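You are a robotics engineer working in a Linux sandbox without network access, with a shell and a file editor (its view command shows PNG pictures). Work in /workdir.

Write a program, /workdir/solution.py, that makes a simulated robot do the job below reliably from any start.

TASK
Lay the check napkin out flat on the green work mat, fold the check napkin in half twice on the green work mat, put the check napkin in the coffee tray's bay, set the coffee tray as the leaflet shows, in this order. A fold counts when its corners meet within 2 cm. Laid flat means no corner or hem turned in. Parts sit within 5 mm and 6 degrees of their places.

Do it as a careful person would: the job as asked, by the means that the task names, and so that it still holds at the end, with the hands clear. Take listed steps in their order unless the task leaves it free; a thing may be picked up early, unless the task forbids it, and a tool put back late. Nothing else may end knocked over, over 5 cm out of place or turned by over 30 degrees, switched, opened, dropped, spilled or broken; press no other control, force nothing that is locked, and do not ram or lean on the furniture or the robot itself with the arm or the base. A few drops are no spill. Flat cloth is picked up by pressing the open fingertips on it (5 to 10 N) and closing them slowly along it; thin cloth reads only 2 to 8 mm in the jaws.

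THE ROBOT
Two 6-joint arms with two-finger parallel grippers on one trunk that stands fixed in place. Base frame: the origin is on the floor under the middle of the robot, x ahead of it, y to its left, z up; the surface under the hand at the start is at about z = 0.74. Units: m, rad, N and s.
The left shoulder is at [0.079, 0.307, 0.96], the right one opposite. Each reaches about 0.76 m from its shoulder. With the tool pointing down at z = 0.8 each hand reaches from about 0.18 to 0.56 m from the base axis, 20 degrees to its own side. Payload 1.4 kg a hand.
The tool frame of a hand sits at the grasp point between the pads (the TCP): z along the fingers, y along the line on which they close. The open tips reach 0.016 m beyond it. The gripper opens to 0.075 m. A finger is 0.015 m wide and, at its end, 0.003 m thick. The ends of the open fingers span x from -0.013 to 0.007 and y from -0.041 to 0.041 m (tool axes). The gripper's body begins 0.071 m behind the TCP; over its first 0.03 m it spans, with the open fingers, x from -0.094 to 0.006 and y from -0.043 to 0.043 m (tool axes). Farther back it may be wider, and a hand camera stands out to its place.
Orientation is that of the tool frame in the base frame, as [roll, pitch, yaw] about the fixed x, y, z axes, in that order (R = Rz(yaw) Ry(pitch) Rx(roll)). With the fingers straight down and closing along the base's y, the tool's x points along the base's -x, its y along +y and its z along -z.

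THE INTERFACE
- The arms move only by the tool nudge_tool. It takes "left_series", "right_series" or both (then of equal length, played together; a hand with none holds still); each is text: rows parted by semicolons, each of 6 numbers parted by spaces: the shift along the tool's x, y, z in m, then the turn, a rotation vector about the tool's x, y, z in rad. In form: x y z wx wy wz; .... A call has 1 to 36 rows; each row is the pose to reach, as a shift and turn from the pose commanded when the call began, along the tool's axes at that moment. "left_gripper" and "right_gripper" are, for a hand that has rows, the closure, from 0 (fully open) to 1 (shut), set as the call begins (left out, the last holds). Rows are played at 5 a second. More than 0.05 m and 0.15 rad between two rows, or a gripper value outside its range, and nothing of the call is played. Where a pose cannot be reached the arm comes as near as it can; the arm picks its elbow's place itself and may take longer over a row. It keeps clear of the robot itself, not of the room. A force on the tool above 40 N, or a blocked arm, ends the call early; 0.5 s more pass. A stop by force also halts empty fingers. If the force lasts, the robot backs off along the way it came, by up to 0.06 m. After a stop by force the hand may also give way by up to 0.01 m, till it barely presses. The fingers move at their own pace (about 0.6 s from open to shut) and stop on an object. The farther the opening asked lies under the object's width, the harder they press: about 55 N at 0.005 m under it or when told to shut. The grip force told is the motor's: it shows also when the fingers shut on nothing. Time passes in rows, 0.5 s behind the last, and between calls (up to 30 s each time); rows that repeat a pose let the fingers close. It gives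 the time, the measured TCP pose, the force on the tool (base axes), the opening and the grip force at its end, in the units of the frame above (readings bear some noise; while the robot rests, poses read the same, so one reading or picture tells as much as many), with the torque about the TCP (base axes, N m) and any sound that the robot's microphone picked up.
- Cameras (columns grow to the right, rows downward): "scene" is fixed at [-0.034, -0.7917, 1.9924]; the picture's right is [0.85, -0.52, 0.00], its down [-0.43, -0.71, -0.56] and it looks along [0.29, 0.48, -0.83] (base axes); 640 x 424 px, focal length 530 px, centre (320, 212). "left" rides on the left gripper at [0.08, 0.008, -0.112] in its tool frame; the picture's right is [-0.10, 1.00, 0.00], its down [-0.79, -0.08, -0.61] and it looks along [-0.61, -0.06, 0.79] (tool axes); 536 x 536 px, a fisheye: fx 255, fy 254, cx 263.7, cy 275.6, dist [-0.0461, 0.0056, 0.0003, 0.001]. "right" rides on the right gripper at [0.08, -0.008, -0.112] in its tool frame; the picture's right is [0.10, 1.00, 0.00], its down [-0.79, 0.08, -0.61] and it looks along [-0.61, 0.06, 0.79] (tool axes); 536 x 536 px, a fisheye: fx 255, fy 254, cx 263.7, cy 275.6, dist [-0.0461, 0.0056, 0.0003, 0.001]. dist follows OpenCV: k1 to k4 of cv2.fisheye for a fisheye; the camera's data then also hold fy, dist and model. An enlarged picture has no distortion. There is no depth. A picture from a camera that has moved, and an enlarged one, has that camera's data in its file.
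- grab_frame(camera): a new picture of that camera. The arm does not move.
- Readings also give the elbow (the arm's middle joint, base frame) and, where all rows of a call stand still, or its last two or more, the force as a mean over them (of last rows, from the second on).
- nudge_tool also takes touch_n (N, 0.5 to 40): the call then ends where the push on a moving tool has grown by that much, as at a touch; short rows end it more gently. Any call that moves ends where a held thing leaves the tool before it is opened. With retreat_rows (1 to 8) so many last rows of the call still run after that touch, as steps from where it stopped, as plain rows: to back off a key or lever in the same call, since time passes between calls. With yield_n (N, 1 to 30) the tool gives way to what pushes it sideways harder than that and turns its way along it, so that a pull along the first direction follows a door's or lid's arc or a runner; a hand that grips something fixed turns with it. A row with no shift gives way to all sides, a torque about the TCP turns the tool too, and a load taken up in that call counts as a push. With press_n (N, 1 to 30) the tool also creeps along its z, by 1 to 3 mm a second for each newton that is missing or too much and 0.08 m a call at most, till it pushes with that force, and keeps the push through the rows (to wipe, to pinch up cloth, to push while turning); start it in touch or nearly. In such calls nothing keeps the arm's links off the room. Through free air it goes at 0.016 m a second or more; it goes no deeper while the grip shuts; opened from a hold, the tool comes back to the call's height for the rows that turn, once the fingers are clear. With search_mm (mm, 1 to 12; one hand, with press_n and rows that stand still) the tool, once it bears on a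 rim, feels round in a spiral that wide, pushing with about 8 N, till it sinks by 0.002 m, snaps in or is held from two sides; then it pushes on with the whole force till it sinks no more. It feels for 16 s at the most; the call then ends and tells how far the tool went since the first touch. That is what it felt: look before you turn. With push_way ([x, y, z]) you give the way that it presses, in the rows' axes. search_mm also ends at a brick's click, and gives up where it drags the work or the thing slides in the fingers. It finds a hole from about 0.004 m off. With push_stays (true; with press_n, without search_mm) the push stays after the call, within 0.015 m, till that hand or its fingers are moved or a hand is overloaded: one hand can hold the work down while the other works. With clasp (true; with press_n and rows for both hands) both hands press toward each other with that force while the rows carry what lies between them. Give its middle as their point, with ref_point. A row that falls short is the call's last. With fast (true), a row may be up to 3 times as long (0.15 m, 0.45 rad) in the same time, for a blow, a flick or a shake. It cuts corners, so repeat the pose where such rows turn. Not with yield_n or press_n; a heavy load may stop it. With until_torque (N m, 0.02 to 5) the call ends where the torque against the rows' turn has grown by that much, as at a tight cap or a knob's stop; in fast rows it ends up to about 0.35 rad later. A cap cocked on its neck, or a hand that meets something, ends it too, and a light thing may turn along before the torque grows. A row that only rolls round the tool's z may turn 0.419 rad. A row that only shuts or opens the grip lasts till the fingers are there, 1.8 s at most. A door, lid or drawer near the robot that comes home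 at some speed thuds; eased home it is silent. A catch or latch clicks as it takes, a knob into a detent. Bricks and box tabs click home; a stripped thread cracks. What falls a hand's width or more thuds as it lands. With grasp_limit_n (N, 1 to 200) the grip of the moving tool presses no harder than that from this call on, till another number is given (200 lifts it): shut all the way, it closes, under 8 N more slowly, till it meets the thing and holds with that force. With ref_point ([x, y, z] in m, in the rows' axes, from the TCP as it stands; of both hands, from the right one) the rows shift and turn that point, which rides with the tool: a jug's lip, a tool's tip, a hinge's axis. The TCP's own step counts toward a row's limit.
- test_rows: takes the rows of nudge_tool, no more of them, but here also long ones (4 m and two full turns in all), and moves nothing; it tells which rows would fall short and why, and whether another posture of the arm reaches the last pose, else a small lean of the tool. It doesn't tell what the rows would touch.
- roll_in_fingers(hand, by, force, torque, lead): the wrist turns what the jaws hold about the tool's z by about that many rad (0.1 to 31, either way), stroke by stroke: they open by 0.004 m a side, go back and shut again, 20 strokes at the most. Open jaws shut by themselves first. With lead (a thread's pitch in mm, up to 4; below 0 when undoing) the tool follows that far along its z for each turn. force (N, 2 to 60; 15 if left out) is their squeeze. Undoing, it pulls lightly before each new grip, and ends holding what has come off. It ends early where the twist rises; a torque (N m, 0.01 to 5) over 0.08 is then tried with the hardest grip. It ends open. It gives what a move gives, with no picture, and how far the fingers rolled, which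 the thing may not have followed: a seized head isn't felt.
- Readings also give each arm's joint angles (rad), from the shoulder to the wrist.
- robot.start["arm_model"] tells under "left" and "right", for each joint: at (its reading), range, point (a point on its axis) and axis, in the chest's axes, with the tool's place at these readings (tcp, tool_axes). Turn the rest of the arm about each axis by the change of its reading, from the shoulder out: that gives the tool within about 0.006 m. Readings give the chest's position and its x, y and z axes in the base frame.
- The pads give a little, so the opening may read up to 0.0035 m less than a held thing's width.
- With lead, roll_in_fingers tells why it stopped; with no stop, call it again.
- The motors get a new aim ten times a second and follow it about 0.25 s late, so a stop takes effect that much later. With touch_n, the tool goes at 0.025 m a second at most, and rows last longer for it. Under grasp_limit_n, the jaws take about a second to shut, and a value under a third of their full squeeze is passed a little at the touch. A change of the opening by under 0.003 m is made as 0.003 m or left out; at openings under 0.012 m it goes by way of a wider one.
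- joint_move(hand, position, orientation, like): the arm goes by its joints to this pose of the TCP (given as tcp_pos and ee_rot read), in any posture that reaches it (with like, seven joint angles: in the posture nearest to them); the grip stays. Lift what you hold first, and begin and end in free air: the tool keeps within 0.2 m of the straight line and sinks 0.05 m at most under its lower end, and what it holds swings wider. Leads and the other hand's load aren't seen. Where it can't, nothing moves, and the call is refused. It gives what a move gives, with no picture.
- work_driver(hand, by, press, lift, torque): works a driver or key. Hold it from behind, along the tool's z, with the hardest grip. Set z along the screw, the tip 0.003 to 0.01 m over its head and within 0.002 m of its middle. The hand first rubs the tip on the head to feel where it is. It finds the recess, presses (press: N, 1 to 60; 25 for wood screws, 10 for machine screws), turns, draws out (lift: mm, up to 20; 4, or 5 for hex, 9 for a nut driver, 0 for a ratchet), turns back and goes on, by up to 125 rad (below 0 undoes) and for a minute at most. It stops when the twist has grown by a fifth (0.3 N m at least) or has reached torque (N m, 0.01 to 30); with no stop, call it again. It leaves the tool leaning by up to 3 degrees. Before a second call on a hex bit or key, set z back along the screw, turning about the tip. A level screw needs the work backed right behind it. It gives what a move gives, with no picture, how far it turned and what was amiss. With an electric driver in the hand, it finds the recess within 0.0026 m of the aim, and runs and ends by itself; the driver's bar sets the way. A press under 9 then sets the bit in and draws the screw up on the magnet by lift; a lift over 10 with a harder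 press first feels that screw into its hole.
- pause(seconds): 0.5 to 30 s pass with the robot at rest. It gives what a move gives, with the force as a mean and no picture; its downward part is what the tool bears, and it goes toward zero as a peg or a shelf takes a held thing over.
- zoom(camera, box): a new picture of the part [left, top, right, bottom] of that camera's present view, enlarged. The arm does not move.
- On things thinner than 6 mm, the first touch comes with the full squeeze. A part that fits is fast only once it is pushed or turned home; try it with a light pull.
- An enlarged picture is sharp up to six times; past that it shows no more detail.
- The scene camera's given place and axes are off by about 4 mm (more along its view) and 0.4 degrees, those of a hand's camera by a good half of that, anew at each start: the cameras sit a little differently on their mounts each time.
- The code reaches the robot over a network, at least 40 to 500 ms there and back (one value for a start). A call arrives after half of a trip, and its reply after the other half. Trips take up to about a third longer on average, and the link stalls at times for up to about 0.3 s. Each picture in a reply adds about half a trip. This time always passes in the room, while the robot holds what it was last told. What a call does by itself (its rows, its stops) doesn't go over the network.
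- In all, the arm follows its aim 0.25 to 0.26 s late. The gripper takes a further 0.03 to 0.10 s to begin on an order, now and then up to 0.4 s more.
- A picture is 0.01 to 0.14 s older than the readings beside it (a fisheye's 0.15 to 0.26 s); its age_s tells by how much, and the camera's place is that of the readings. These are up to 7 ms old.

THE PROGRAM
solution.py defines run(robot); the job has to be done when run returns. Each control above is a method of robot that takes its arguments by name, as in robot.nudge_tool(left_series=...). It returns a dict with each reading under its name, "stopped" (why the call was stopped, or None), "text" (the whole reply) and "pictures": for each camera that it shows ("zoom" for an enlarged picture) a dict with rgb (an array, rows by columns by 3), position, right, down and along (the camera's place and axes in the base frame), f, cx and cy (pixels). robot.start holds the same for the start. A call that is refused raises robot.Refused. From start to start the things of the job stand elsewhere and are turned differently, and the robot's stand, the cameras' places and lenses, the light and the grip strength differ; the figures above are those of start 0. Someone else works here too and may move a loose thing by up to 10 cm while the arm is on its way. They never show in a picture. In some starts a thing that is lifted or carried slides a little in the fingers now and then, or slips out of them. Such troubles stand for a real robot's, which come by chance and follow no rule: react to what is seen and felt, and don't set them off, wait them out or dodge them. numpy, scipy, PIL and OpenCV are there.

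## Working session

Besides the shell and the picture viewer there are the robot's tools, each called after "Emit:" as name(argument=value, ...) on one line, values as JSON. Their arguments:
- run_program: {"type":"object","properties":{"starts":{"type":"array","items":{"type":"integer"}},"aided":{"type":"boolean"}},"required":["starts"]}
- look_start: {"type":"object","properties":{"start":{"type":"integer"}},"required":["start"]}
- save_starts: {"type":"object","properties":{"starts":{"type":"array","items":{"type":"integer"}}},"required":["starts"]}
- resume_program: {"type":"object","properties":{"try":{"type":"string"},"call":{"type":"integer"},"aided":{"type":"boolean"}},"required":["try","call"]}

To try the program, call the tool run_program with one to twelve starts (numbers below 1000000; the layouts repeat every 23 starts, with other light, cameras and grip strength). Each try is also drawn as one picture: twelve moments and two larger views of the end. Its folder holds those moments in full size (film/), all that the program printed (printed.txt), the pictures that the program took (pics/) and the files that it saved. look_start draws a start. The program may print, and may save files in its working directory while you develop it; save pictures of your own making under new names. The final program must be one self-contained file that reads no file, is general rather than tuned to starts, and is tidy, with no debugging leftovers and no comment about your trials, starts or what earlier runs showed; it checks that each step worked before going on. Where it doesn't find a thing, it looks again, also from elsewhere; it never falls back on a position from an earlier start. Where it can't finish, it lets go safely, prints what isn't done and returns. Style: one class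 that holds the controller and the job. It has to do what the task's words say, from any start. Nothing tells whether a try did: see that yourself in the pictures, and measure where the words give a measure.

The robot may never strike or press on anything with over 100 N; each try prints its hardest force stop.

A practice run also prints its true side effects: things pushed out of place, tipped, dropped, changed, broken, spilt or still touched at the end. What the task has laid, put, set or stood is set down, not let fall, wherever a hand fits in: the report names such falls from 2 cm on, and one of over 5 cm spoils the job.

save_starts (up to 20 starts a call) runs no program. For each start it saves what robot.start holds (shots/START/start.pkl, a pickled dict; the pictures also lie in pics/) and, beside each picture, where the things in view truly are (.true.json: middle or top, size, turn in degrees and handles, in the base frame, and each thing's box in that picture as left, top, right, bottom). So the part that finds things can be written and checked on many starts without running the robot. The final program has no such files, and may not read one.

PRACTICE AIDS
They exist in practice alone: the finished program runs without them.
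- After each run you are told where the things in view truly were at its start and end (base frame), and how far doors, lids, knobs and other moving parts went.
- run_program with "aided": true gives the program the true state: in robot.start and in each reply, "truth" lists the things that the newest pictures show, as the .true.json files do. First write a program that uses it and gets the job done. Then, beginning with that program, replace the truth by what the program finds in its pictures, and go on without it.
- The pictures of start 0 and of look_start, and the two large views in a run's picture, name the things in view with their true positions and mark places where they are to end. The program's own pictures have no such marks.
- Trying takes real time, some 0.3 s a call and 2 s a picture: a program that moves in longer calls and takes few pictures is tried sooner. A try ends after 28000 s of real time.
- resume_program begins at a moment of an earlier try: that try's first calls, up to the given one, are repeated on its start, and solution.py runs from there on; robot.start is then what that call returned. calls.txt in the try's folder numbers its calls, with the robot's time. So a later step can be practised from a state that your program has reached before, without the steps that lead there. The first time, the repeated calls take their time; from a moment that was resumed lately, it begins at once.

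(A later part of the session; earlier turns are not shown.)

```bash
cd /workdir; sed -n 1,290p src/l_cloth.py
```

```text
    # ------------------------------------------------------------ handling the napkin

    def read_napkin(self, view, middle, half=0.29):
        off_limits = [(self.tray, TRAY_HALF + 0.008), (self.crockery, CROCKERY_HALF + 0.008)]
        return read_napkin(view, middle, off_limits, half)

    def find_napkin(self):
        """Look at the napkin from above, and from elsewhere till a view shows all of it."""
        work = self.work + [NAPKIN / 2, 0]
        place, best = self.napkin_at, None
        for hand, z, back, aside in (("right", 1.04, 0.12, 0), ("right", 1.08, 0.12, -0.15), ("left", 1.06, 0.12, 0.1),
                                     ("left", 1.08, 0.18, 0.25), ("right", 1.08, 0.18, -0.3)):
            place = place if best or place is self.napkin_at and not aside else work + [0, aside]
            self.travel({h: self.viewpoint(h, place, z, back) if h == hand else self.parked(h) for h in HANDS}, hold=1)
            napkin = self.read_napkin(self.look(hand), place)
            if napkin and (not best or napkin["area"] > best["area"] or napkin["cut"].sum() < 8):
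                best, place = napkin, napkin["middle"]
                if napkin["cut"].sum() < 8:
                    break
        if not best:
            raise Trouble("the napkin isn't found")
        self.napkin_at = best["middle"]
        return best

    def refined(self, hand, napkin, place, about=None):
        """A place on the napkin, corrected by a close look from the hand over it. Where it is known
        about where it lies, the pattern can't mislead by a whole check."""
        closer = self.read_napkin(self.look(hand), place, 0.25)
        if not closer:
            raise Trouble("the napkin has moved")
        guess, reach = (np.zeros(2), 0.04) if about is None else (about - place, 0.014)
        shift, fit = shift_between(napkin, closer, place - 0.012 * self.goal[hand][1][:2, 0], guess, reach)
        self.pr("SHIFT", hand, shift, fit)
        if fit < 0.7 or length(shift - guess) > 0.035:
            raise Trouble("the napkin has moved")
        return place + shift

    def holds_cloth(self, hand):
        return 0.0003 < self.width(hand) < 0.02

    def press_on_cloth(self, grips, shifts=None, opening=None):
        """Press the fingertips on the mat. The arms give a little toward their shoulders."""
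        poses = {}
        for hand, (place, *stance) in grips.items():
            place = place + 0.002 * unit(place - self.shoulder(hand)) + (shifts[hand] if shifts else 0)
            poses[hand] = standing(place, 0.002, *stance)
        self.move(poses, pace=0.015, opening=opening, push=dict.fromkeys(grips, -7 * UP), slips=True)

    def work_jaws(self, grips, start, end, outward):
        """Take the pressed jaws from one opening to another, while each hand moves so that only
        its outward fingertip slides."""
        for width in np.linspace(start, end, 5)[1:]:
            shifts = {hand: (width - start) / 2 * outward[hand] for hand in grips}
            self.press_on_cloth(grips, shifts, dict.fromkeys(grips, width) if end > start else None)
            if end < start:
                self.jaws(dict.fromkeys(grips, width), grasp_limit_n=30, slips=True)

    def hover(self, grips, opening, z=0.085):
        """Go over grips, which map a hand to (place, heading, lean[, tilt]), to look closely."""
        poses = {hand: standing(place, z, *stance) for hand, (place, *stance) in grips.items()}
        self.travel({**{hand: self.parked(hand) for hand in HANDS}, **poses},
                    opening=dict.fromkeys(grips, opening), hold=1)

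    def come_down(self, grips):
        self.move({hand: standing(place, 0.022, *stance) for hand, (place, *stance) in grips.items()}, pace=0.03)
        self.settle(grips, within=0.002, tries=2)
        self.press_on_cloth(grips)

    def centre(self, hand, napkin, aim, grip, within):
        """Come down anew till a place on the napkin lies midway between the pressed fingertips.
        Gives the grip, and where that place is seen."""
        place, *stance = grip
        seen = place
        for left in (2, 1, 0):
            tip, axes = self.pose(hand)
            seen = self.refined(hand, napkin, aim, seen)
            miss = (seen - tip[:2]) @ axes[:2, 1]
            self.pr("MISS", hand, (1000 * miss * axes[:2, 1]).round(1), self.reply[hand + "_moment"], self.width(hand))
            if abs(miss) < within or not left:
                return (place, *stance), seen
            place = place + 0.8 * miss * axes[:2, 1]
            self.come_down({hand: (place, *stance)})

    def pinch(self, napkin, aims, exact=False):
        """Pinch up the napkin at the grips over which the hands hover."""
        grips = {hand: (self.refined(hand, napkin, place), *stance) for hand, (place, *stance) in aims.items()}
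        self.come_down(grips)
        for hand in grips if exact else ():
            self.centre(hand, napkin, aims[hand][0], grips[hand], 0.002)
        self.snap("press")
        self.shut_on_cloth(grips)

    def shut_on_cloth(self, hands):
        """Shut the pressed jaws, gently at first, and ease them off the mat."""
        for limit in (30, 200):
            self.jaws(dict.fromkeys(hands, 0), grasp_limit_n=limit, slips=True)
        self.snap("shut")
        self.move({hand: self.raised(hand, self.goal[hand][0][2] + 0.01) for hand in hands}, pace=0.01, slips=True)
        self.pr("W", [self.width(hand) for hand in hands])
        if not all(map(self.holds_cloth, hands)):
            raise Trouble("a pinch came up empty")

    def scoop(self, hand, napkin, edge, heading):
        """Take all layers at the left edge: one fingertip holds them down while the other, set on
        the mat beside them, pushes them up against it. Gives the place on the napkin that is held,
        as it was read, and how far the napkin was dragged along."""
        inward, stance = way(heading - 90), (heading, 5, -2.5)
        aim, mark = edge + (PLEAT - SCOOP / 2) * inward, edge + 0.11 * inward
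        self.hover({hand: (aim, *stance)}, SCOOP)
        grip = self.refined(hand, napkin, aim), *stance
        self.come_down({hand: grip})
        grip, seen = self.centre(hand, napkin, aim, grip, 0.003)
        before = self.refined(hand, napkin, mark, mark + seen - aim)
        self.work_jaws({hand: grip}, SCOOP, 0, {hand: -inward})
        dragged = self.refined(hand, napkin, mark, before - 0.006 * inward) - before
        held = self.pose(hand)[0][:2] - (seen - aim) - dragged
        self.shut_on_cloth([hand])
        return held, dragged

    def let_go(self, opening=PINCH):
        self.jaws(dict.fromkeys(HANDS, opening))
        self.snap("open")
        self.move({hand: self.raised(hand) for hand in HANDS})

    def span(self):
        return length(self.pose("left")[0] - self.pose("right")[0])

    def held(self, grips, middle, z, span, along=90, lean=10):
        """Both hands' poses, with the line from the right to the left one turned to a heading."""
        turn = wrap(along - heading_of(grips["left"][0] - grips["right"][0]))
        poses = {}
        for hand, (_, heading, _) in grips.items():
            place = middle + SIDE[hand] * span / 2 * way(along)
            bearing = heading_of(place - self.shoulder(hand))
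            heading = bearing + np.clip(wrap(heading - bearing) + turn, -103, 103)
            facing = -SIDE[hand] * way(along) @ way(heading)
            poses[hand] = at_height(place, TABLE + z), pointing(heading, lean + facing * np.clip(250 * (0.24 - span), 0, 25))
        return poses

    def lay(self, grips, start, end, drop, span, tilt, swing=None):
        """Lay what hangs by its drop from both hands, drawing it from one place to another. The
        fingertips tilt ahead, so that a hem can't roll under, or back, so that a fold lies even.
        Where stubs hang beside the grips, the hands swing (back, inward) as these land."""
        run, back = length(end - start), unit(start - end)
        spare = max(run - drop - 0.02, 0)
        steps = [(run, drop + 0.015, 0), (run - 0.03 - 0.7 * spare, drop - 0.015 - 0.2 * spare, 0),
                 (0.058 + 0.5 * spare, 0.055, 0)]
        if swing:
            rear, slack = swing[0], np.clip(span - 0.178, 0, 2 * swing[1])
            steps += [(0.03, 0.042, 0), (0.008 - 0.3 * rear, 0.034, 0), (0.008 + 0.35 * rear, 0.02, 0.7 * slack),
                      (0.008 + 0.7 * rear, 0.008, slack), (0.008 + 0.7 * rear, 0.004, slack), (0, 0.004, 0)]
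        else:
            steps += [(0.008 + 0.5 * spare, 0.02, 0), (0.004, 0.012, 0), (0, 0.006, 0)]
        tilted = rotation(np.radians(tilt) * np.cross(UP, np.r_[back, 0]))
        poses = [{hand: (tip, tilted @ axes if z < 0.06 else axes)
                  for hand, (tip, axes) in self.held(grips, end + short * back, z, span - slack).items()}
                 for short, z, slack in steps]
        self.move(poses[0], pace=0.035, hold=3)
        self.snap("high")
        for part, pace in ((poses[1:5], 0.028), (poses[5:], 0.009)) if swing else ((poses[1:], 0.028),):
            self.move({hand: [pose[hand] for pose in part] for hand in HANDS}, pace=pace)
            self.snap("down")

    def grips_near(self, hand, napkin, tip, line):
        """Grips on a tip of the outline, as (cost, (place, heading, lean)). A pinch takes best
        where it closes along the weave with both fingertips on the cloth."""
        places = napkin["places"][napkin["mask"] & (length(napkin["places"] - tip) < 0.06)]
        places = places[np.argsort(length(places - tip))]
        weave = looked_up(napkin, "weave", places).mean()
        inward = unit(places.mean(0) - tip)
        options = [(tip + 0.02 * inward, heading_of(inward) + turn, cost)
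                   for turn, cost in ((0, 50), (180, 55), (45, 75), (-45, 75), (90, 90), (-90, 90))]
        for heading in np.degrees(np.angle(weave)) / 4 + np.arange(0, 360, 90) if abs(weave) > 0.4 else ():
            fits = pinchable(napkin, places, heading)
            if fits.any() and length(places[fits.argmax()] - tip) < 0.048:
                options.append((places[fits.argmax()], heading, 12 * abs(np.sin(np.radians(heading - line)))))
        grips = []
        for place, heading, cost in sorted(options, key=lambda option: option[2]):
            stance = len(grips) < 3 and self.stance(
                hand, place, [(heading + turn, abs(turn)) for turn in (0, 10, -10)], most_lean=40)
            for lean in (stance[1], stance[1] + 20) if stance else ():
                if lean <= 40:
                    grips.append((cost + 0.7 * lean, (place, stance[0], lean)))
        return grips

    def has_room(self, grips):
        """Whether the hands can take these grips and carry the napkin by them."""
        span = length(grips["left"][0] - grips["right"][0])
        poses = [{hand: standing(place, z, *stance) for hand, (place, *stance) in grips.items()} for z in (0, 0.11)]
        poses.append(self.held(grips, self.work + [0.15, 0], 0.33, span - PINCH))
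        return span > 0.12 and all(self.room(pose, spare=0.025) > 0.008 for pose in poses)

    def hem_grips(self, napkin):
        """Grips that close along the best far hem near its two ends, or None. Where a second hem
        may lie right under it, they keep away from the edge, so that they take only the top one."""
        narrow = min(cv2.minAreaRect(napkin["outline"].astype(np.float32))[1]) < 0.182
        doubled = self.last_step != "sides" and (narrow or (self.in_vain and napkin["area"] < 0.6))
        plans = []
        for worth, ends in hems_of(napkin, 0.026 if doubled else 0.008) if napkin["area"] > 0.37 else ():
            grips = {}
            for hand, (place, heading) in zip(HANDS, ends[::-1]):
                stance = self.stance(hand, place, [(heading - 90 + turn, abs(turn)) for turn in (0, 10, -10)])
                if stance and abs(wrap(heading - 90)) < 65:
                    grips[hand] = place, *stance
            if len(grips) == 2 and length(ends[0][0] - ends[1][0]) > 0.205 and self.has_room(grips):
                middle = (ends[0][0] + ends[1][0]) / 2
                cost = sum(0.1 * abs(heading) + 0.2 * lean for _, heading, lean in grips.values())
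                cost += sum(25 * (length(middle - place) < 0.07) for place in self.tried)
                plans.append((500 * worth - cost, len(plans), grips))
                self.pr("  hem", round(500 * worth), round(cost), [(g[0].round(3), round(g[1]), g[2]) for g in grips.values()])
        return max(plans)[2] if plans and max(plans)[0] > 0 else None

    def tip_grips(self, napkin):
        """Grips on both ends of the napkin's longest reach that the hands can get at."""
        pairs = [(length(left - right) - 0.1 * abs(unit(left - right)[0])
                  - sum(0.2 * (length((left + right) / 2 - place) < 0.03) for place in self.tried), left, right)
                 for left, right in permutations(tips_of(napkin), 2) if left[1] > right[1]]
        for _, left, right in sorted(pairs, key=lambda pair: -pair[0]):
            line = heading_of(left - right)
            choices = product(self.grips_near("left", napkin, left, line), self.grips_near("right", napkin, right, line))
            for choice in sorted(choices, key=lambda choice: choice[0][0] + choice[1][0]):
                grips = dict(zip(HANDS, (grip for _, grip in choice)))
                if self.has_room(grips):
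                    return grips
        raise Trouble("the napkin is out of reach")

    def hang(self, grips, z=0.345):
        """Lift the napkin and draw it taut between the hands. Gives their distance."""
        over = self.work + [0.15, 0]
        span = min(self.span() - 0.006, 0.29)
        self.travel(self.held(grips, over, z, span), height=TABLE + 0.15, pace=0.035)
        while span < 0.34 and span - self.span() < 0.006:
            span += 0.008 if span < 0.25 else 0.012
            self.move(self.held(grips, over, z, span))
        self.pr("SPAN", span, self.span())
        self.nap("hang")
        return self.span() - 0.003

    def spread_by_tips(self, napkin, grips):
        """Lift the heap by two tips and draw it out toward the robot."""
        self.hover(grips, PINCH)
        self.pinch(napkin, grips)
        span = self.hang(grips)
        self.lay(grips, self.work + [0.34, 0], self.work + [0.026, 0], 0.24 if span > 0.3 else 0.3, span, 30)
        self.let_go()

    def spread_by_hem(self, napkin, grips):
        """Lift the napkin by a hem, lay it down with the same face up and stroke out the pinches."""
        left, right = (grips[hand][0] for hand in HANDS)
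        self.hover(grips, PINCH)
        self.pinch(napkin, {"left": grips["left"]})
        tip, axes = self.goal["left"]
        self.move({"left": (at_height(tip[:2] + 0.015 * unit(right - left), TABLE + 0.04), axes)}, pace=0.015)
        self.pinch(napkin, {"right": grips["right"]})
        span = self.hang(grips)
        start, end = self.work - [0.05, 0], self.work + [0.31, 0]
        down = {}
        for hand in HANDS:
            place = end + SIDE[hand] * span / 2 * way(90)
            down[hand] = place, *(self.stance(hand, place, [(0, 0), (-10 * SIDE[hand], 10)], (TABLE, TABLE + 0.05)) or (0, 45))
        self.lay(grips, start, end, 0.32, span, max(lean for _, _, lean in down.values()) - 10,
                 swing=(0.02, 0.026))
        self.press_on_cloth(down)
        self.work_jaws(down, 0, PINCH + 0.002, {hand: SIDE[hand] * way(90) for hand in HANDS})
        self.snap("ironed")
        self.move({hand: self.raised(hand) for hand in HANDS})

    def spread_by_sides(self, napkin):
        """Lift the napkin by both sides and lay it down double, the top half the longer. Both
        halves hang free and are drawn out, which undoes what is turned in at their hems."""
        line, grips = 90 + weave_heading(napkin), {}
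        near, far = np.percentile((napkin["outline"] - napkin["middle"]) @ way(line - 90), [15, 85])
        crease = napkin["middle"] + (far - NAPKIN / 2 - 0.024) * way(line - 90)
        drop = np.clip(1.5 * NAPKIN + 0.024 - (far - near), 0.215, 0.25)
        for hand in HANDS:
            places = crease + SIDE[hand] * np.arange(0, 0.2, CELL)[:, None] * way(line)
            heading = line + 90 + 90 * SIDE[hand]
            grips[hand] = places[np.flatnonzero(np.r_[True, pinchable(napkin, places[1:], heading)])[-1]], heading, 10
        if not self.has_room(grips):
            raise Trouble("the napkin's sides are out of reach")
        self.hover(grips, PINCH)
        self.pinch(napkin, grips)
        self.lay(grips, self.work + [drop + 0.085, 0], self.work, drop, self.hang(grips, drop + 0.035), -25)
        self.let_go(0.02)

    def turn_napkin(self, napkin, angle):
        """Turn the napkin under two fingertips and slide it to the work place."""
        def fingertips(middle, radius, turned, z):
            return {hand: standing(middle + SIDE[hand] * radius * way(90 + turned), z, turned - 20 * SIDE[hand])
```

```bash
cd /workdir; sed -n 290,560p src/l_cloth.py
```

```text
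            return {hand: standing(middle + SIDE[hand] * radius * way(90 + turned), z, turned - 20 * SIDE[hand])
                    for hand in HANDS}

        start, end = napkin["middle"], self.work + [NAPKIN / 2, 0]
        detour = np.array([min(end[0], self.mat_edge + 0.23), end[1]]) - (start + end) / 2
        angle = np.clip(1.12 * angle, -115, 115)        # the cloth falls behind
        radii = np.arange(0.09, 0.161, 0.005)
        depths = [looked_up(napkin, "depth", start + side * radii[:, None] * way(90 - angle / 2)) for side in (-1, 1)]
        radius = radii[np.minimum(*depths) > 0.025].max(initial=0.09)
        push = dict.fromkeys(HANDS, -7 * UP)
        self.travel(fingertips(start, radius, -angle / 2, 0.035), opening=dict.fromkeys(HANDS, 0))
        self.move(fingertips(start, radius, -angle / 2, 0.002), pace=0.012, push=push)
        path = [fingertips(start + share * (end - start) + np.sin(np.pi * share) * detour, radius,
                           (share - 0.5) * angle, 0.002) for share in np.linspace(0.125, 1, 8)]
        self.move({hand: [poses[hand] for poses in path] for hand in HANDS}, pace=0.018, push=push)
        self.move({hand: self.raised(hand) for hand in HANDS})

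    def spread(self, napkin):
        """One step toward lying flat. A heap is drawn out by its tips and then by its best hem. What
        stays turned in after that is brought to the front or back, and hung from the sides."""
        last, area = self.last_step, napkin["area"]
        self.napkin_at = self.work + [NAPKIN / 2, 0]
        if area > self.widest + 0.01:
            self.widest, self.in_vain = area, 0
        if last != "sides" and self.in_vain < 3 and area > 0.55:
            angle = best_turn(napkin) if area > 0.85 else turn_to_hem(napkin, again=last == "hem")
            astray = area > 0.85 and length(napkin["middle"] - self.napkin_at) > 0.07
            if last != "turn" and (abs(angle) > 25 or astray):
                self.last_step = "turn"
                return self.turn_napkin(napkin, angle)
            if area > 0.85:
                self.last_step = "sides"
                return self.spread_by_sides(napkin)
        grips = (self.in_vain < 3 or last == "sides") and self.hem_grips(napkin)
        self.last_step = "hem" if grips else "tips"
        grips = grips or self.tip_grips(napkin)
        self.tried = self.tried[-3:] + [(grips["left"][0] + grips["right"][0]) / 2]
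        if self.last_step == "hem":
            self.spread_by_hem(napkin, grips)
            self.in_vain += 1
        else:
            self.spread_by_tips(napkin, grips)
            self.widest = self.in_vain = 0
        self.tried = []

    def square_up(self, napkin):
        """Draw the flat napkin out under two fingertips, from its near left to its far right corner.
        If that diagonal is the shorter one, the second fold would part the corners."""
        corners = quadrangle(napkin)[0]
        first = (corners @ way(135)).argmax()
        outward, pull = unit(corners[first] - corners[first - 2]), 0.021 + 0.6 * skew_of(napkin)
        grips = {}
        for hand, corner in zip(HANDS, corners[[first, first - 2]]):
            place = corner - SIDE[hand] * 0.045 * outward
            bearing = heading_of(place - self.shoulder(hand))
            stance = self.stance(hand, place + SIDE[hand] * pull * outward, [(bearing + turn, abs(turn)) for turn in (0, 45)])
            if not stance:
                raise Trouble("the napkin's corner is out of reach")
            grips[hand] = place, *stance
        self.travel({hand: standing(place, 0.04, *stance) for hand, (place, *stance) in grips.items()},
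                    opening=dict.fromkeys(HANDS, 0))
        self.come_down(grips)
        self.press_on_cloth(grips, {hand: SIDE[hand] * pull * outward for hand in HANDS})
        self.move({hand: self.raised(hand) for hand in HANDS})

    def fold_lengthwise(self, napkin):
        """Pinch up both ends of the middle line, lift the napkin by them and lay it down double."""
        middles = side_middles(napkin)
        first = (middles @ way(90)).argmax()
        right, left = halving_thread(napkin, heading_of(middles[first] - middles[first - 2]))
        line = heading_of(left - right)
        grips = {hand: (end - SIDE[hand] * 0.015 * way(line), line + 90 + 90 * SIDE[hand], 10)
                 for hand, end in zip(HANDS, (left, right))}
        if not self.has_room(grips):
            raise Trouble("the napkin's sides are out of reach")
        self.hover(grips, 0.034)
        self.pinch(napkin, grips, exact=True)
        left, right = (self.goal[hand][0][:2] for hand in HANDS)
        span = length(left - right)
        self.move(self.held(grips, (left + right) / 2, 0.205, span, line), pace=0.025)
        self.pr("SPAN", span, self.span())
        self.nap("hang")
        self.lay(grips, self.fold_at + [0.255, 0], self.fold_at, 0.175, span, -25)
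        self.let_go(0.02)
        self.napkin_at = self.fold_at + [NAPKIN / 4, 0]

    def fold_over(self, napkin):
        """Carry the left end of the doubled napkin over onto the right one, turning the hand with
        it. The grip leaves the hem curled back, so that is smoothed out."""
        hand, corners = "right", quadrangle(napkin)[0]
        far_left, near_left, near_right, far_right = np.roll(corners, -(corners @ way(45)).argmax(), 0)
        across, heading = unit(far_right - far_left), heading_of(far_right - far_left) + 90
        end = (near_right + far_right) / 2
        self.hover({hand: (end - PLEAT * across, heading)}, SCOOP, 0.035)
        shift = self.refined(hand, napkin, end - 0.02 * across) - (end - 0.02 * across)
        held, dragged = self.scoop(hand, napkin, (far_left + near_left) / 2, heading)
        # The grip lands on its mirror image, short by what the fold's bend gives back.
        mirrored = far_right + held - far_left - (2 * (held - far_left) @ across + 0.002) * across
        grip, landing = self.goal[hand][0][:2], mirrored + shift + dragged - 0.002 * way(heading)
        self.pr("FOLD2 held", (1000 * (held - far_left)).round(1), "dragged", (1000 * dragged).round(1), "shift", (1000 * shift).round(1), "landing", landing)
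        radius = length(landing - grip) / 2
        self.move({hand: [standing(grip + (1 - np.cos(np.radians(angle))) / 2 * (landing - grip),
                                   0.013 + 0.85 * radius * np.sin(np.radians(angle)) ** 1.3, heading, 5,
                                   tilt=np.interp(angle, [60, 160], [0, 55]))
                          for angle in (15, 35, 60, 90, 120, 145, 165, 180)]}, pace=0.02)
        self.settle([hand], within=0.002, tries=2)
        self.jaws({hand: 0.016})
        tip, axes = self.goal[hand]
        self.move({hand: (tip - 0.07 * axes[:, 2] + 0.02 * UP, axes)}, pace=0.02)
        self.lay4("out")
        for aside in (0.055, 0, -0.055):
            self.smooth(end + shift + dragged + aside * way(heading), heading)
        self.napkin_at, self.closed_corner = end - NAPKIN / 4 * across, heading + 135

    def smooth(self, hem, heading):
        """Hold the napkin down near its fold with the left hand, and wipe its top half out to the
        right, past a place on its hem, with one fingertip of the right hand."""
        def pin(z):
            return standing(hem + 0.145 * way(heading + 90), z, heading, tilt=-45)

        def wipe(short, z):
            return standing(hem + (short - JAW / 2) * way(heading + 90), z, heading, tilt=-6)

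        self.travel({"left": pin(0.03), "right": wipe(0.095, 0.05)}, TABLE + 0.06, opening={"left": 0, "right": JAW})
        self.move({"left": pin(0.003)}, pace=0.015, push={"left": -9 * UP})
        self.move({"right": [wipe(0.095, 0.024), wipe(0.095, 0.002), wipe(-0.012, 0.002)]}, pace=0.013)
        self.move({hand: self.raised(hand, TABLE + 0.06) for hand in HANDS})
        self.lay4("smoothed")

    def put_in_bay(self, napkin):
        """Squeeze the corner in which both folds meet, swing it round and draw the napkin over the
        coffee tray's corner into the bay. Drawn so, and low, its layers keep their places."""
        hand, inset, hitch, z = "right", 0.02, 0.135, 0.034
        corners = quadrangle(napkin)[0]
        first = (corners @ way(self.closed_corner)).argmax()
        heading = heading_of(corners[first - 2] - corners[first])
        grips = {hand: (corners[first] + inset * way(heading), heading, 0)}
        self.hover(grips, 0.05)
        self.pinch(napkin, grips)
        self.carry_note("gripped")
        pivot = self.goal[hand][0][:2] + hitch * way(heading)
        back, bay = self.tray[2] + 135, placed(self.tray, [BAY, 0])
        inside = placed(self.tray, [BAY - 0.008, -0.003])       # the napkin trails toward the cork
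        end = inside - (NAPKIN / 8 ** 0.5 - inset) * way(back)

        def towing(place, z, heading):
            return standing(place, z, min(heading, heading_of(place - self.shoulder(hand)) + 109))

        swing = [(share, heading + share * (back - heading)) for share in np.linspace(1 / 6, 1, 6)]
        path = [towing(pivot - (hitch + 0.02 * share) * way(turned), 0.012 + share * (z - 0.012), turned)
                for share, turned in swing]
        path += [towing(place, z, back) for place in (bay + 0.12 * way(back), inside + 0.03 * way(back), end + 0.02 * way(back))]
        self.stowed = True
        try:
            self.move({hand: path + [towing(end, 0.016, back)]}, pace=0.019)
        finally:
            self.closed_corner = heading_of(self.goal[hand][1][:, 0])
        self.carry_note("down")
        self.snap("down")
        self.jaws({hand: PINCH})
        self.move({hand: self.raised(hand, TABLE + 0.06)})
        crease = end + 0.008 * way(back)
        self.move({hand: standing(crease, 0.06, back - 90)}, opening={hand: 0.022})
        self.move({hand: standing(crease, 0.008, back - 90)}, pace=0.012, push={hand: -7 * UP}, slips=True)
        self.snap("pressed")
        self.move({hand: self.raised(hand)})

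    def napkin_in_bay(self):
        """What a view from above shows of the napkin within the bay's rim, or None."""
        self.travel({"right": self.viewpoint("right", placed(self.tray, [BAY, 0]), 1.0), "left": self.parked("left")},
                    opening={"right": JAW}, hold=1)
        view = self.look("right")
        if not self.sight_tray(view):
            self.find_tray("right")
        return read_bay(self.calibrated(view), self.tray)

    def fetch_back(self, napkin):
        """Take the napkin out of the bay by its topmost layer and lay it on the work place."""
        hand, place = "right", napkin["places"].reshape(-1, 2)[napkin["depth"].argmax()]
        stance = self.stance(hand, place, [(weave_heading(napkin) - turn, 0) for turn in (0, 90)])
        if not stance:
            raise Trouble("the napkin is out of reach")
        self.hover({hand: (place, *stance)}, PINCH)
        self.move({hand: standing(place, 0.03, *stance)})
        self.move({hand: standing(place, 0.008, *stance)}, pace=0.012, push={hand: -7 * UP}, slips=True)
        self.shut_on_cloth([hand])
        self.napkin_at = self.work + [NAPKIN / 2, 0]
        self.move({hand: [standing(place, 0.3, *stance)] + [
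            standing(self.napkin_at + [ahead, 0], z, 0, 10) for ahead, z in ((0.06, 0.3), (0.04, 0.2), (-0.09, 0.025))]},
            pace=0.03)
        self.let_go()

    def release_napkin(self):
        """After a failed step: set the napkin down on the mat, open the jaws and take the hands apart."""
        apart = 0.01 * unit((self.pose("left")[0] - self.pose("right")[0]) * [1, 1, 0])
        if self.room(self.goal) < 0.03:
            self.attempt(self.move, {hand: (tip + SIDE[hand] * apart, axes) for hand, (tip, axes) in self.goal.items()})
        holding = {hand: self.goal[hand] for hand in HANDS if self.holds_cloth(hand)}
        if any(tip[2] > TABLE + 0.05 for tip, _ in holding.values()):
            shift = self.work + [0.2, 0] - np.mean([tip[:2] for tip, _ in holding.values()], 0)
            if len(holding) == 1:
                free = next(hand for hand in HANDS if hand not in holding)
                self.attempt(self.travel, {free: self.parked(free)})
            self.attempt(self.move, {hand: [(at_height(tip[:2] + shift, tip[2]), axes),
                                            (at_height(tip[:2] + shift - [0.05, 0], TABLE + 0.03), axes)]
                                     for hand, (tip, axes) in holding.items()}, pace=0.03)
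        self.attempt(self.let_go)
        self.withdraw()

    def clear_the_mat(self):
        """Choose where to work, clear of the crockery, and slide the coffee tray to the right of that,
        with a corner of its bay toward the mat."""
        crockery = placed(self.crockery, CROCKERY_HALF * np.array([[1, -1], [-1, -1]]))[:, 1].min()
        self.work = np.array([max(self.mat_edge + 0.035, 0.295), min(0.0, crockery - 0.25)])
        x = max(self.mat_edge + 0.03, 0.305)
        self.fold_at = np.array([x, min(self.work[1], np.sqrt(0.497 ** 2 - (x + 0.066) ** 2) - 0.415)])
        self.napkin_at = self.work + [NAPKIN / 2, 0]
        edge = min(self.work[1] - 0.29, self.fold_at[1] - 0.265)
        bay = np.array([min(self.mat_edge + 0.19, 0.41), edge - 0.173])
        self.stations = {"home": self.stations.get("home", self.tray), "aside": np.r_[bay - BAY * way(-54), -54],
                         "square": np.array([min(self.work[0] + 0.2, self.mat_edge + 0.28), edge - 0.13, 0]),
                         "beside": np.array([max(self.mat_edge + 0.14, 0.34), min(crockery - 0.24, 0.05), 90])}
        self.slide_tray("aside")

    def napkin_step(self, slack):
        """Look at the napkin and take the step that it needs next. Tells whether it lies folded in
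        the bay. A step that leaves it untidy starts the work anew."""
        if self.stowed:
            napkin = self.napkin_in_bay()
            self.bay_note(napkin)
            if napkin and folds_in(napkin, slack + 0.014, self.closed_corner) == 2:
                return True
            if napkin:
                self.folds = None
                self.fetch_back(napkin)
            self.stowed = False
        napkin = self.find_napkin()
        seen = folds_in(napkin, slack, self.closed_corner)
        self.quad_note(napkin)
        self.folds = seen if seen == 0 or (self.folds is not None and seen in (self.folds, self.folds + 1)) else None
        self.lay4("folds %s" % self.folds)
        if self.folds is None:
            self.spread(napkin)
        elif self.folds == 0 and skew_of(napkin) > 0.003 and self.pulls < 3:
            self.pulls += 1
            self.square_up(napkin)
        else:
            self.pulls, self.widest, self.last_step = 0, 0, None
            (self.fold_lengthwise, self.fold_over, self.put_in_bay)[self.folds](napkin)
        return False

    def do_napkin(self):
        """Flatten, fold and stow the napkin. The longer that takes, the nearer to the allowed
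        2 cm a fold may come."""
        failures = 0
        for step in range(self.P.get("steps", 40)):
            try:
                if self.napkin_step(slack=min(0.0002 * step, 0.004)):
                    return
                failures = 0
            except Trouble as trouble:
                self.pr("FAILED", trouble)
                self.release_napkin()
                failures += 1
                if failures > 2:
                    self.folds = None
        raise Trouble("the napkin doesn't come out neat")
```

```bash
cd /workdir; cat src/e_parts.py src/m_parts.py
```

```text
# ---------------------------------------------------------------- finding the crockery

def height_of(kind):
    return max(PARTS[kind]["profile"][-1][0], KNOB)


def radius_of(kind):
    return PARTS[kind]["profile"][1][1]


def shades(view):
    """The brightness and both tints of each pixel, as logarithms."""
    rgb = cv2.GaussianBlur(view["rgb"].astype(np.float32), (0, 0), 0.8)
    return np.dstack([np.log(rgb.mean(-1) + 8), *tints(rgb)])


def values_at(image, pixels):
    """As sample, for rows of pixels; not a number outside the picture."""
    return cv2.remap(image, pixels.astype(np.float32), None, cv2.INTER_LINEAR, borderValue=(np.nan,) * 4)


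def covered(view, parts, margin=0.002):
    """Which pixels parts, given as (kind, foot), may cover."""
    mask = np.zeros(view["rgb"].shape[:2], np.uint8)
    for kind, foot in parts:
        ring = at_height((radius_of(kind) + margin) * way(np.arange(0, 360, 15)), 0.0)
        tops = ring + PARTS[kind]["profile"][-1][0] * UP, 0.35 * ring + height_of(kind) * UP
        pixels = project(view, foot + np.vstack([ring, *tops]))
        pixels = pixels[(np.abs(pixels) < 2000).all(1)]
        if len(pixels) > 2:
            cv2.fillConvexPoly(mask, cv2.convexHull(np.rint(pixels).astype(np.int32)), 1)
    return mask > 0


def part_edges(kind, eye, feet):
    """For rows of places, points on a part's outline as seen from the eye, and the way outward at
    each. The last ones lie on the rim of its mouth."""
    part = PARTS[kind]
    (low, foot), (high, body), (top, lip) = (part["profile"][i] for i in (0, 1, -1))
    side = np.degrees(np.arccos(np.minimum(body / length(eye[:2] - feet[:, :2]), 1)))[:, None]
    arc, rise = np.linspace(-1, 1, 15), np.linspace(0.1, 0.9, 2 + int(high / 0.01))
    pieces = [(side * arc, foot, low), (180 + (180 - side) * arc, lip, top)]
    pieces += [(sign * side + 0 * rise, foot + rise * (body - foot), low + rise * (high - low)) for sign in (-1, 1)]
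    if part["mouth"]:
        pieces.append((0 * side + np.arange(MOUTH_POINTS) * 360 / MOUTH_POINTS, part["mouth"], top))
    angle, radius, height = (np.hstack([np.broadcast_to(piece[i], piece[0].shape) for piece in pieces])
                             for i in range(3))
    outward = at_height(way(angle + heading_of(eye - feet)[:, None]), 0.0)
    return feet[:, None] + radius[..., None] * outward + height[..., None] * UP, outward


def across_edges(view, image, kind, feet, step):
    """The image's values a step inside and outside of a part's edges; not a number where hidden."""
    points, outward = part_edges(kind, view["position"], feet)
    hidden = np.where(unhidden(view, points), 0, np.nan)[..., None]
    return [hidden + np.atleast_3d(values_at(image, project(view, points + sign * step * outward)))
            for sign in (-1, 1)]


def against_white(view, crockery):
    """The view's shades, less those of the white crockery tray."""
    image = shades(view)
    floor = at_height(placed(crockery, grid((0, 0), CROCKERY_HALF - 0.015, 0.005)), CROCKERY_FLOOR)
    values = values_at(image, project(view, floor))[unhidden(view, floor)]
    values = values[values[:, 0] >= np.nanmedian(values[:, 0])] if len(values) > 50 else image.reshape(-1, 3)
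    return image - np.nanmedian(values, 0)


def ramp(values, *knots):
    """Rises from zero to one between the first two knots, and falls again between two more."""
    return np.interp(values, knots, [0, 1, 1, 0][:len(knots)])


def has_colour(kind, values):
    light, red, blue = np.moveaxis(values, -1, 0)
    if kind == "beaker":
        return ramp(blue - red, 0.1, 0.3) * ramp(blue, 0.03, 0.15)
    if kind == "tumbler":
        return ramp(light, -0.95, -0.75) * ramp(red, -0.33, -0.24, 0.02, 0.06) * ramp(blue, -0.25, -0.15, 0.1, 0.18)
    if kind == "pourer":
        return ramp(light, -1.5, -1.2) * ramp(-np.hypot(red, blue), -0.2, -0.1)
    return ramp(-blue, 0.15, 0.35) * ramp(red, -0.12, -0.04, 0.45, 0.6)


def likeness(view, image, kind, feet):
    """How well a picture bears out a part at each of these places; at most one."""
    inner, outer = across_edges(view, image, kind, feet, 0.0022 if kind == "pourer" else 0.0035)
    rim = inner.shape[1] - MOUTH_POINTS * bool(PARTS[kind]["mouth"])
    light, red, _ = np.moveaxis(inner - outer, -1, 0)
    colour = has_colour(kind, inner)
    if kind == "pourer":        # white on white, it is told by its dark mouth
        mouth = np.tanh(-light / 0.2) * ramp(outer[..., 0], -0.5, -0.2) * has_colour(kind, outer)
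        mouth = np.nan_to_num(mouth, nan=0.3)[:, rim:].reshape(len(feet), 4, -1).mean(2)
        body = np.nan_to_num(colour * ramp(inner[..., 0], -0.7, -0.4), nan=0.8)[:, :rim].mean(1)
        return body * np.sort(mouth)[:, :2].mean(1)
    if kind == "tumbler":       # glass makes white greener and the mat lighter
        on_white = (outer[..., 0] > -0.55) & (outer[..., 1] > -0.1)
        marks = colour * np.where(on_white, np.tanh(-(red + 0.15 * light) / 0.03),
                                  np.tanh(light / 0.12) * (inner[..., 1] < -0.04))
    else:
        marks = colour - has_colour(kind, outer)
    return np.nan_to_num(marks[:, :rim], nan=0.3).mean(1)


def find_parts(views, crockery, kinds, places, allowed, others=()):
    """Score, kind and foot of the best matches for these kinds of parts on a grid of places, where
    that is allowed. Two of the views must agree; others are known to stand there."""
    images = [against_white(view, crockery) for view in views]
    on_tray = within(crockery, CROCKERY_HALF, places)
    feet = at_height(places, np.where(on_tray, CROCKERY_FLOOR, TABLE))
    found, known = [], list(others)
    for kind in filter(kinds.count, PARTS):
        masked = [np.where(covered(view, known)[..., None], np.nan, image) for view, image in zip(views, images)]
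        walls = [project(view, feet + 0.5 * PARTS[kind]["profile"][1][0] * UP
                         + 0.7 * radius_of(kind) * unit((view["position"] - feet) * [1, 1, 0])) for view in views]
        trials = allowed & np.any([has_colour(kind, values_at(*pair)) > 0.3 for pair in zip(masked, walls)], 0)
        scores = np.zeros((len(views), *trials.shape), np.float32)
        if trials.any():
            scores[:, trials] = [likeness(view, image, kind, feet[trials]) for view, image in zip(views, masked)]
        nearby = np.sort([cv2.dilate(each, np.ones((3, 3))) for each in scores], 0)
        score = (0.1 * scores.mean(0) + 0.9 * nearby[-2:].mean(0)) * np.where(on_tray, 1, 0.8)
        for _ in range(kinds.count(kind)):
            for other, foot in known:
                score[length(places - foot[:2]) < radius_of(kind) + radius_of(other) - 0.003] = 0
            known.append((kind, feet.reshape(-1, 3)[score.argmax()]))
            found.append((score.max(), *known[-1]))
    return found


def refine_part(view, kind, foot, masked):
    """The place near a foot at which a part's outline lies on the strongest edges, outside a mask."""
    image = np.where(masked[..., None], np.nan, shades(view))
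    for cell, half, step in ((0.001, 0.007, 0.001), (0.0004, 0.0016, 0.0007)):
        feet = at_height(grid(foot, half, cell).reshape(-1, 2), foot[2])
        inner, outer = across_edges(view, image, kind, feet, step)
        contrast = np.sqrt(length((inner - outer) * [1, 2, 2]))
        foot = feet[np.nan_to_num(contrast, nan=np.nanmean(contrast)).sum(1).argmax()]
    return foot


def hole_edges(view, tray):
    """Which pixels lie on the edges of the cork's holes."""
    mask = np.zeros(view["rgb"].shape[:2], np.uint8)
    for (*middle, radius), z in product(HOLES.values(), (BAY_FLOOR, CORK_TOP)):
        pixels = project(view, at_height(placed(tray, middle + radius * way(np.arange(0, 360, 10))), z))
        if np.abs(pixels).max() < 2000:
            cv2.polylines(mask, [np.rint(pixels).astype(np.int32)], True, 1, 2)
    return mask > 0


def seat_of(tray, kind, hole):
    """Where a part's foot belongs."""
    return at_height(placed(tray, HOLES[hole]), BAY_FLOOR + LID_SEAT * (kind == "lid"))


def gripping(kind, foot, heading, lean):
    """The pose in which the pads lie on both sides of a part's axis."""
    axes, grip = pointing(heading, lean), PARTS[kind]["grip"]
    return foot + grip * UP + axes @ [0.003, 0, min(0.014, height_of(kind) - grip + 0.002)], axes


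def hand_balls(opening):
    """As BULK, but with the fingers' plates in detail."""
    plates = [[x, side * (opening / 2 + 0.003), -back, 0.004] for side in (-1, 1)
              for back in (0.003, 0.015, 0.03, 0.045, 0.06)
              for x in np.linspace(0.003, -0.009 - 0.93 * back, 2 + int(back / 0.012))]
    return np.vstack([BULK[1:], plates, [[x, 0, -0.13, 0.033] for x in (0.02, 0.05, 0.08)]])


def room_among(parts, points, radii):
    """For rows of balls, how far they stay from parts."""
    gaps = [np.ones(points.shape[:-1])]
    for kind, foot in parts:
        beyond = [length(points[..., :2] - foot[:2]) - radius_of(kind), points[..., 2] - foot[2] - height_of(kind)]
        gaps.append(np.hypot(*np.maximum(beyond, 0)))
    return (np.min(gaps, 0) - radii).min(-1)

    # ------------------------------------------------------------ setting the crockery

    def set_parts(self, tray=None):
        """Kind and foot of the parts that stand in the coffee tray."""
        return [(kind, seat_of(self.tray if tray is None else tray, kind, hole)) for kind, hole in SETTING[:self.done]]

    def room_for_hand(self, tips, axes, opening, parts):
        """How far the left hand stays from parts, the trunk and the leaflet, in rows of poses."""
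        balls = hand_balls(opening)
        points = tips[:, None] + balls[:, :3] @ axes.transpose(0, 2, 1)
        leaflet = 0.19 + 0.2 * (points[..., 2] - TABLE) - unplaced(self.crockery, points)[..., 0]
        walls = (np.minimum(points[..., 0] - TRUNK + 0.015, leaflet) - balls[:, 3]).min(1)
        return np.minimum(walls, room_among(parts, points, balls[:, 3]))

    def plan_grip(self, kind, foot, seat, others):
        """The lean in which to handle a part, and the headings in which to take and to set it."""
        arm, width = self.arms["left"], PARTS[kind]["width"]
        leans, turns = np.arange(0, 46, 5), np.arange(-100, 101, 10)
        merits, headings = [], []
        for place, opening in ((foot, width + TAKE_GAP), (seat, width + SET_GAP)):
            headings.append(heading_of(place[:2] - self.shoulder("left")) + turns)
            poses = [gripping(kind, place, heading, lean) for lean in leans for heading in headings[-1]]
            tips, axes = map(np.array, zip(*poses))
            reached = inverse(arm, tips - 0.01 * UP, axes)[1] & inverse(arm, at_height(tips, TABLE + 0.155), axes)[1]
            room = self.room_for_hand(tips, axes, opening, [part for part in others if length(part[1][:2] - place[:2]) > 0.01])
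            merit = np.where(reached & (room > 0.001), np.log(np.clip(room, 0.001, 0.014)), -np.inf)
            merits.append(merit.reshape(len(leans), -1) - 0.003 * np.abs(turns))
        total = merits[0].max(1) + merits[1].max(1) - 0.012 * leans
        best = total.argmax()
        if np.isinf(total[best]):
            raise Trouble(f"the hand can't get at the {kind}")
        self.pr("PLAN", kind, leans[best], [(round(h[m[best].argmax()]), turns[m[best].argmax()], round(1000 * np.exp(m[best].max() + 0.003 * abs(turns[m[best].argmax()])))) for h, m in zip(headings, merits)])
        return leans[best], *(heading[merit[best].argmax()] for heading, merit in zip(headings, merits))

    def survey_parts(self):
        """Kind and foot of the parts that are still to be set; of two alike, the plainer one first."""
        hand, kinds, views, found = "left", [kind for kind, _ in SETTING[self.done:]], [], []
        places = placed(self.crockery, grid((-0.03, 0), CROCKERY_HALF + [0.04, 0.09], 0.003))
        for *place, z, turn in ((-0.03, 0, 0.17, 0), (-0.09, -0.1, 0.17, 25), (-0.03, 0.1, 0.17, -25),
                                (0.04, -0.06, 0.19, 15), (-0.1, 0, 0.22, 0)):
            place = placed(self.crockery, place)
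            stance = self.stance(hand, place, [(self.crockery[2] + turn, 0)], (TABLE + z,))
            if not stance:
                continue
            self.travel({hand: standing(place, z, *stance), "right": self.parked("right")},
                        opening={hand: JAW}, hold=1)
            views.append(self.look(hand))
            self.sight_tray(views[-1])
            if len(views) > 1:
                found = find_parts(list(map(self.calibrated, views)), self.crockery, kinds, places,
                                   ~within(self.tray, TRAY_HALF + 0.015, places), self.set_parts())
                self.found(found)
                if min(score for score, _, _ in found) > 0.5:
                    break
        return [(kind, foot) for score, kind, foot in found if score > 0.35]

    def carried(self, offset):
        """Where a point is that rides with the left hand."""
        tip, axes = self.pose("left")
        return tip + axes @ offset

    def approach(self, target, axes, offset, within):
        """Bring a point that rides with the left hand down to a target. Each joint turns one way
        only, so that friction holds the arm back alike on the further way down."""
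        hand, arm = "left", self.arms["left"]
        tip = target - axes @ offset + max(0, self.goal[hand][0][2] - self.pose(hand)[0][2]) * UP
        self.move({hand: (tip + 0.018 * UP, axes)}, pace=0.02)
        for _ in range(4):
            joints, reached = inverse(arm, tip + np.outer((0.018, 0.008, 0), UP), [axes] * 3)
            if not reached.all():
                raise Trouble("a pose is out of reach")
            lag = np.sign(joints[2] - joints[0]) * FRICTION_LAG
            self.play({hand: list(joints[[0, 0, 0, 1, 2]] + np.outer((-1.5, -1.5, 0.5, 1, 1), lag))})
            arm.update(joints=joints[2], lag=lag)
            self.goal[hand] = tip, axes
            miss = self.carried(offset) - target
            self.pr("APPR", (1000 * miss).round(1))
            if length(miss * [1, 1, 0.4]) < within:
                return
            tip = tip - 0.8 * miss

    def sink(self, level, depth, axes, offset):
        """Lower the part in the jaws from an approach into a hole, pressing lightly. Where it comes
        to bear, rub it to and fro till it drops in. Gives how far above the hole's floor it stays."""
        hand = "left"
        floor = self.goal[hand][0] + (level - self.carried(offset)[2]) * UP
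        for step in np.arange(depth - 0.005, -0.006, -0.004):
            self.move({hand: (floor + step * UP, axes)}, pace=0.005)
            for radius, turn, leeway in ((0.007, 0, 0.001), (0.011, 45, 0.003), (0, 0, 0.003)):
                height = self.carried(offset)[2] - level
                self.pr("STEP %.0f %.1f" % (1000 * step, 1000 * height), self.reply["left_contact_force"])
                if height < max(step + 0.0032, leeway):
                    break
                if not radius:
                    return height
                strokes = radius * way(heading_of(axes[:, 1]) + turn + np.array([0, 180, 90, 270]))
                self.move({hand: [(floor + np.r_[stroke, step], axes) for stroke in (*strokes, (0, 0))]}, pace=0.005)
        return height

    def holds(self, kind):
        return abs(self.width("left") - PARTS[kind]["width"] + 0.001) < 0.005

    def take_part(self, kind, foot, heading, lean, others):
        """Look closely at a part and grip it. Gives the way from the fingertips to its foot, in
        the tool's axes."""
        hand = "left"
        tip, axes = gripping(kind, foot, heading, lean)
        self.travel({hand: (at_height(tip, foot[2] + height_of(kind) + 0.018), axes)},
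                    opening={hand: PARTS[kind]["width"] + TAKE_GAP}, pace=0.035, hold=1)
        view, near = self.look(hand), grid(foot, 0.016, 0.002)
        ahead = [part for part in others if length(part[1] - view["position"]) < length(foot - view["position"])]
        score, _, foot = find_parts([view], self.crockery, [kind], near, True, ahead)[0]
        if score < (0.45 if kind == "tumbler" else 0.3):
            raise Trouble(f"the {kind} has moved")
        foot = refine_part(view, kind, foot, covered(view, ahead, 0))
        self.note("close %.2f" % score, kind, foot)
        tip, axes = gripping(kind, foot, heading, lean)
        self.move({hand: (at_height(tip, self.goal[hand][0][2]), axes)})
        self.approach(tip, axes, np.zeros(3), within=0.0025)
        self.jaws({hand: 0}, grasp_limit_n=GRIP_FORCE)
        self.pr("GRIP", kind, self.width(hand))
        if not self.holds(kind):
            raise Trouble(f"the {kind} isn't in the jaws")
        self.goal[hand] = tip, axes = self.pose(hand)
        return (foot - tip) @ axes * [1, 0, 1]

    def carry_part(self, kind, offset, seat, heading, others):
        """Carry the part in the jaws over a seat, as low as the others and the arm's sag allow."""
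        hand = "left"
        tip, axes = self.goal[hand]
        foot = tip + axes @ offset
        shares = np.linspace(0, 1, 25)
        turned = about_z(shares * wrap(heading - heading_of(axes[:, 1]) + 90)) @ axes
        ring = at_height(radius_of(kind) * way(np.arange(0, 360, 20)), 0.0)
        for z in np.arange(max(seat[2], BAY_FLOOR) + 0.027, TABLE + 0.1, 0.005):
            feet = at_height(foot + shares[:, None] * (seat - foot), z)
            tips = feet - turned @ offset
            room = np.minimum(room_among(others, feet[:, None] + ring, 0),
                              self.room_for_hand(tips, turned, self.width(hand), others))
            if room.min() > max(0.009, min(0.013, room[0], room[-1]) - 0.001):
                break
        self.pr("CARRY", kind, round(z - TABLE, 3), room.min().round(3))
        poses = list(zip(tips + SAG * UP, turned))
        self.move({hand: poses[0]}, pace=0.015)
        self.move({hand: poses[3::3]}, pace=0.03, hold=1)
        if not self.holds(kind):
            raise Trouble(f"the {kind} has slipped")

    def sight_seat(self, kind, hole, offset, resting_at=None):
        """Where the left hand's camera sees the seat of the part in the jaws, and the way from the
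        fingertips to the part's foot; that is measured anew if the foot rests at a known height."""
        view = self.look("left")
        tip, axes = view["hand"]
        parts = self.set_parts() + [(kind, tip + axes @ offset)]
        leeway = np.array([0.012, 0.012, 0.03, 0.008, 0.008, 0.004])
        change, _, share, miss = fit_cork(view, self.tray, tip, leeway, parts)
        if share < 0.4 or miss > 0.5:
            raise Trouble("the coffee tray has moved")
        seat, turn = seat_of(self.tray, kind, hole), rotation(change[:3])
        seen = tip + (seat - change[3:] - tip) @ turn
        self.pr("SEAT", kind, "share %.2f miss %.2f" % (share, miss), (1000 * (seen - seat)).round(1), np.degrees(change[:3]).round(1))
        self.note("held", kind, tip + axes @ offset - seen)
        if resting_at:
            fitted = shifted(view, change, tip)
            foot = at_height(tip + change[3:] + turn @ axes @ offset, resting_at)
            if kind != "lid":       # on its pot, it shows too little outline
                foot = refine_part(fitted, kind, foot, hole_edges(fitted, self.tray))
            self.pr("REST", (1000 * (foot - seat)).round(1), (1000 * ((foot - tip - change[3:]) @ turn @ axes - offset)).round(1))
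            offset = (foot - tip - change[3:]) @ turn @ axes
        return seen, offset

    def seat_part(self, kind, hole, offset, others):
        """Lower the part in the jaws into its seat. If it stays too high, it has missed the hole
        or slid in the fingers: rest it on the hole's rim, measure it there and try again."""
        hand, depth = "left", PLUG if kind == "lid" else CORK_TOP - BAY_FLOOR
        axes = self.goal[hand][1]
        seat, offset = self.sight_seat(kind, hole, offset)
        for tries_left in (2, 1, 0):
            self.approach(seat + (depth + 0.007) * UP, axes, offset, within=0.0013)
            height = self.sink(seat[2], depth, axes, offset)
            self.note("down", kind, self.carried(offset) - seat)
            if height < 0.003:
                return
            tip = seat - axes @ offset
            over = tip + (height + depth + 0.008) * UP
            self.move({hand: (over, axes)}, pace=0.01)
            if tries_left:
                sides = np.outer((-0.009, 0.009), axes[:, 1])
                aside = sides[self.room_for_hand(tip + sides, np.array([axes] * 2), self.width(hand), others).argmax()]
                self.approach(seat + aside + (height + depth + 0.005) * UP, axes, offset, within=0.002)
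                rest = self.goal[hand][0] - (height + 0.01) * UP
                self.move({hand: (rest, axes)}, pace=0.005)
                seat, offset = self.sight_seat(kind, hole, offset, seat_of(self.tray, kind, hole)[2] + depth)
                self.move({hand: self.raised(hand, self.pose(hand)[0][2] + 0.015)})
        raise Trouble(f"the {kind} doesn't go into its place")

    def set_part(self):
        """Do the leaflet's next step. A part that can't be set is put back."""
        hand, (kind, hole) = "left", SETTING[self.done]
        self.slide_tray("beside", within=0.05 if self.done else 0.02)
        loose = self.survey_parts()
        foot = next((foot for found, foot in loose if found == kind), None)
        if foot is None:
            raise Trouble(f"the {kind} isn't found")
        others = [part for part in loose if part[1] is not foot] + self.set_parts()
        seat = seat_of(self.tray, kind, hole)
        lean, take, put = self.plan_grip(kind, foot, seat, others)
        offset = None
        try:
            offset = self.take_part(kind, foot, take, lean, others)
            self.carry_part(kind, offset, seat, put, others)
            self.seat_part(kind, hole, offset, [part for part in others if length(part[1][:2] - seat[:2]) > 0.01])
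            self.done += 1
        except Trouble:
            if offset is not None and self.holds(kind):
                self.carry_part(kind, offset, foot, take, others)
                axes = self.goal[hand][1]
                self.move({hand: (foot - 0.003 * UP - axes @ offset, axes)}, pace=0.01)
            raise
        finally:
            self.jaws({hand: PARTS[kind]["width"] + SET_GAP})
            self.move({hand: self.raised(hand)}, pace=0.025, hold=1)
        self.snap_set(kind)

    def set_the_tray(self):
        """Bring the coffee tray beside the crockery and go through the leaflet's steps."""
        self.persist(self.slide_tray, "square", within=0.03)
        while self.done < len(SETTING):
            self.persist(self.set_part, tries=5)
            self.save("p%d" % self.done)
```

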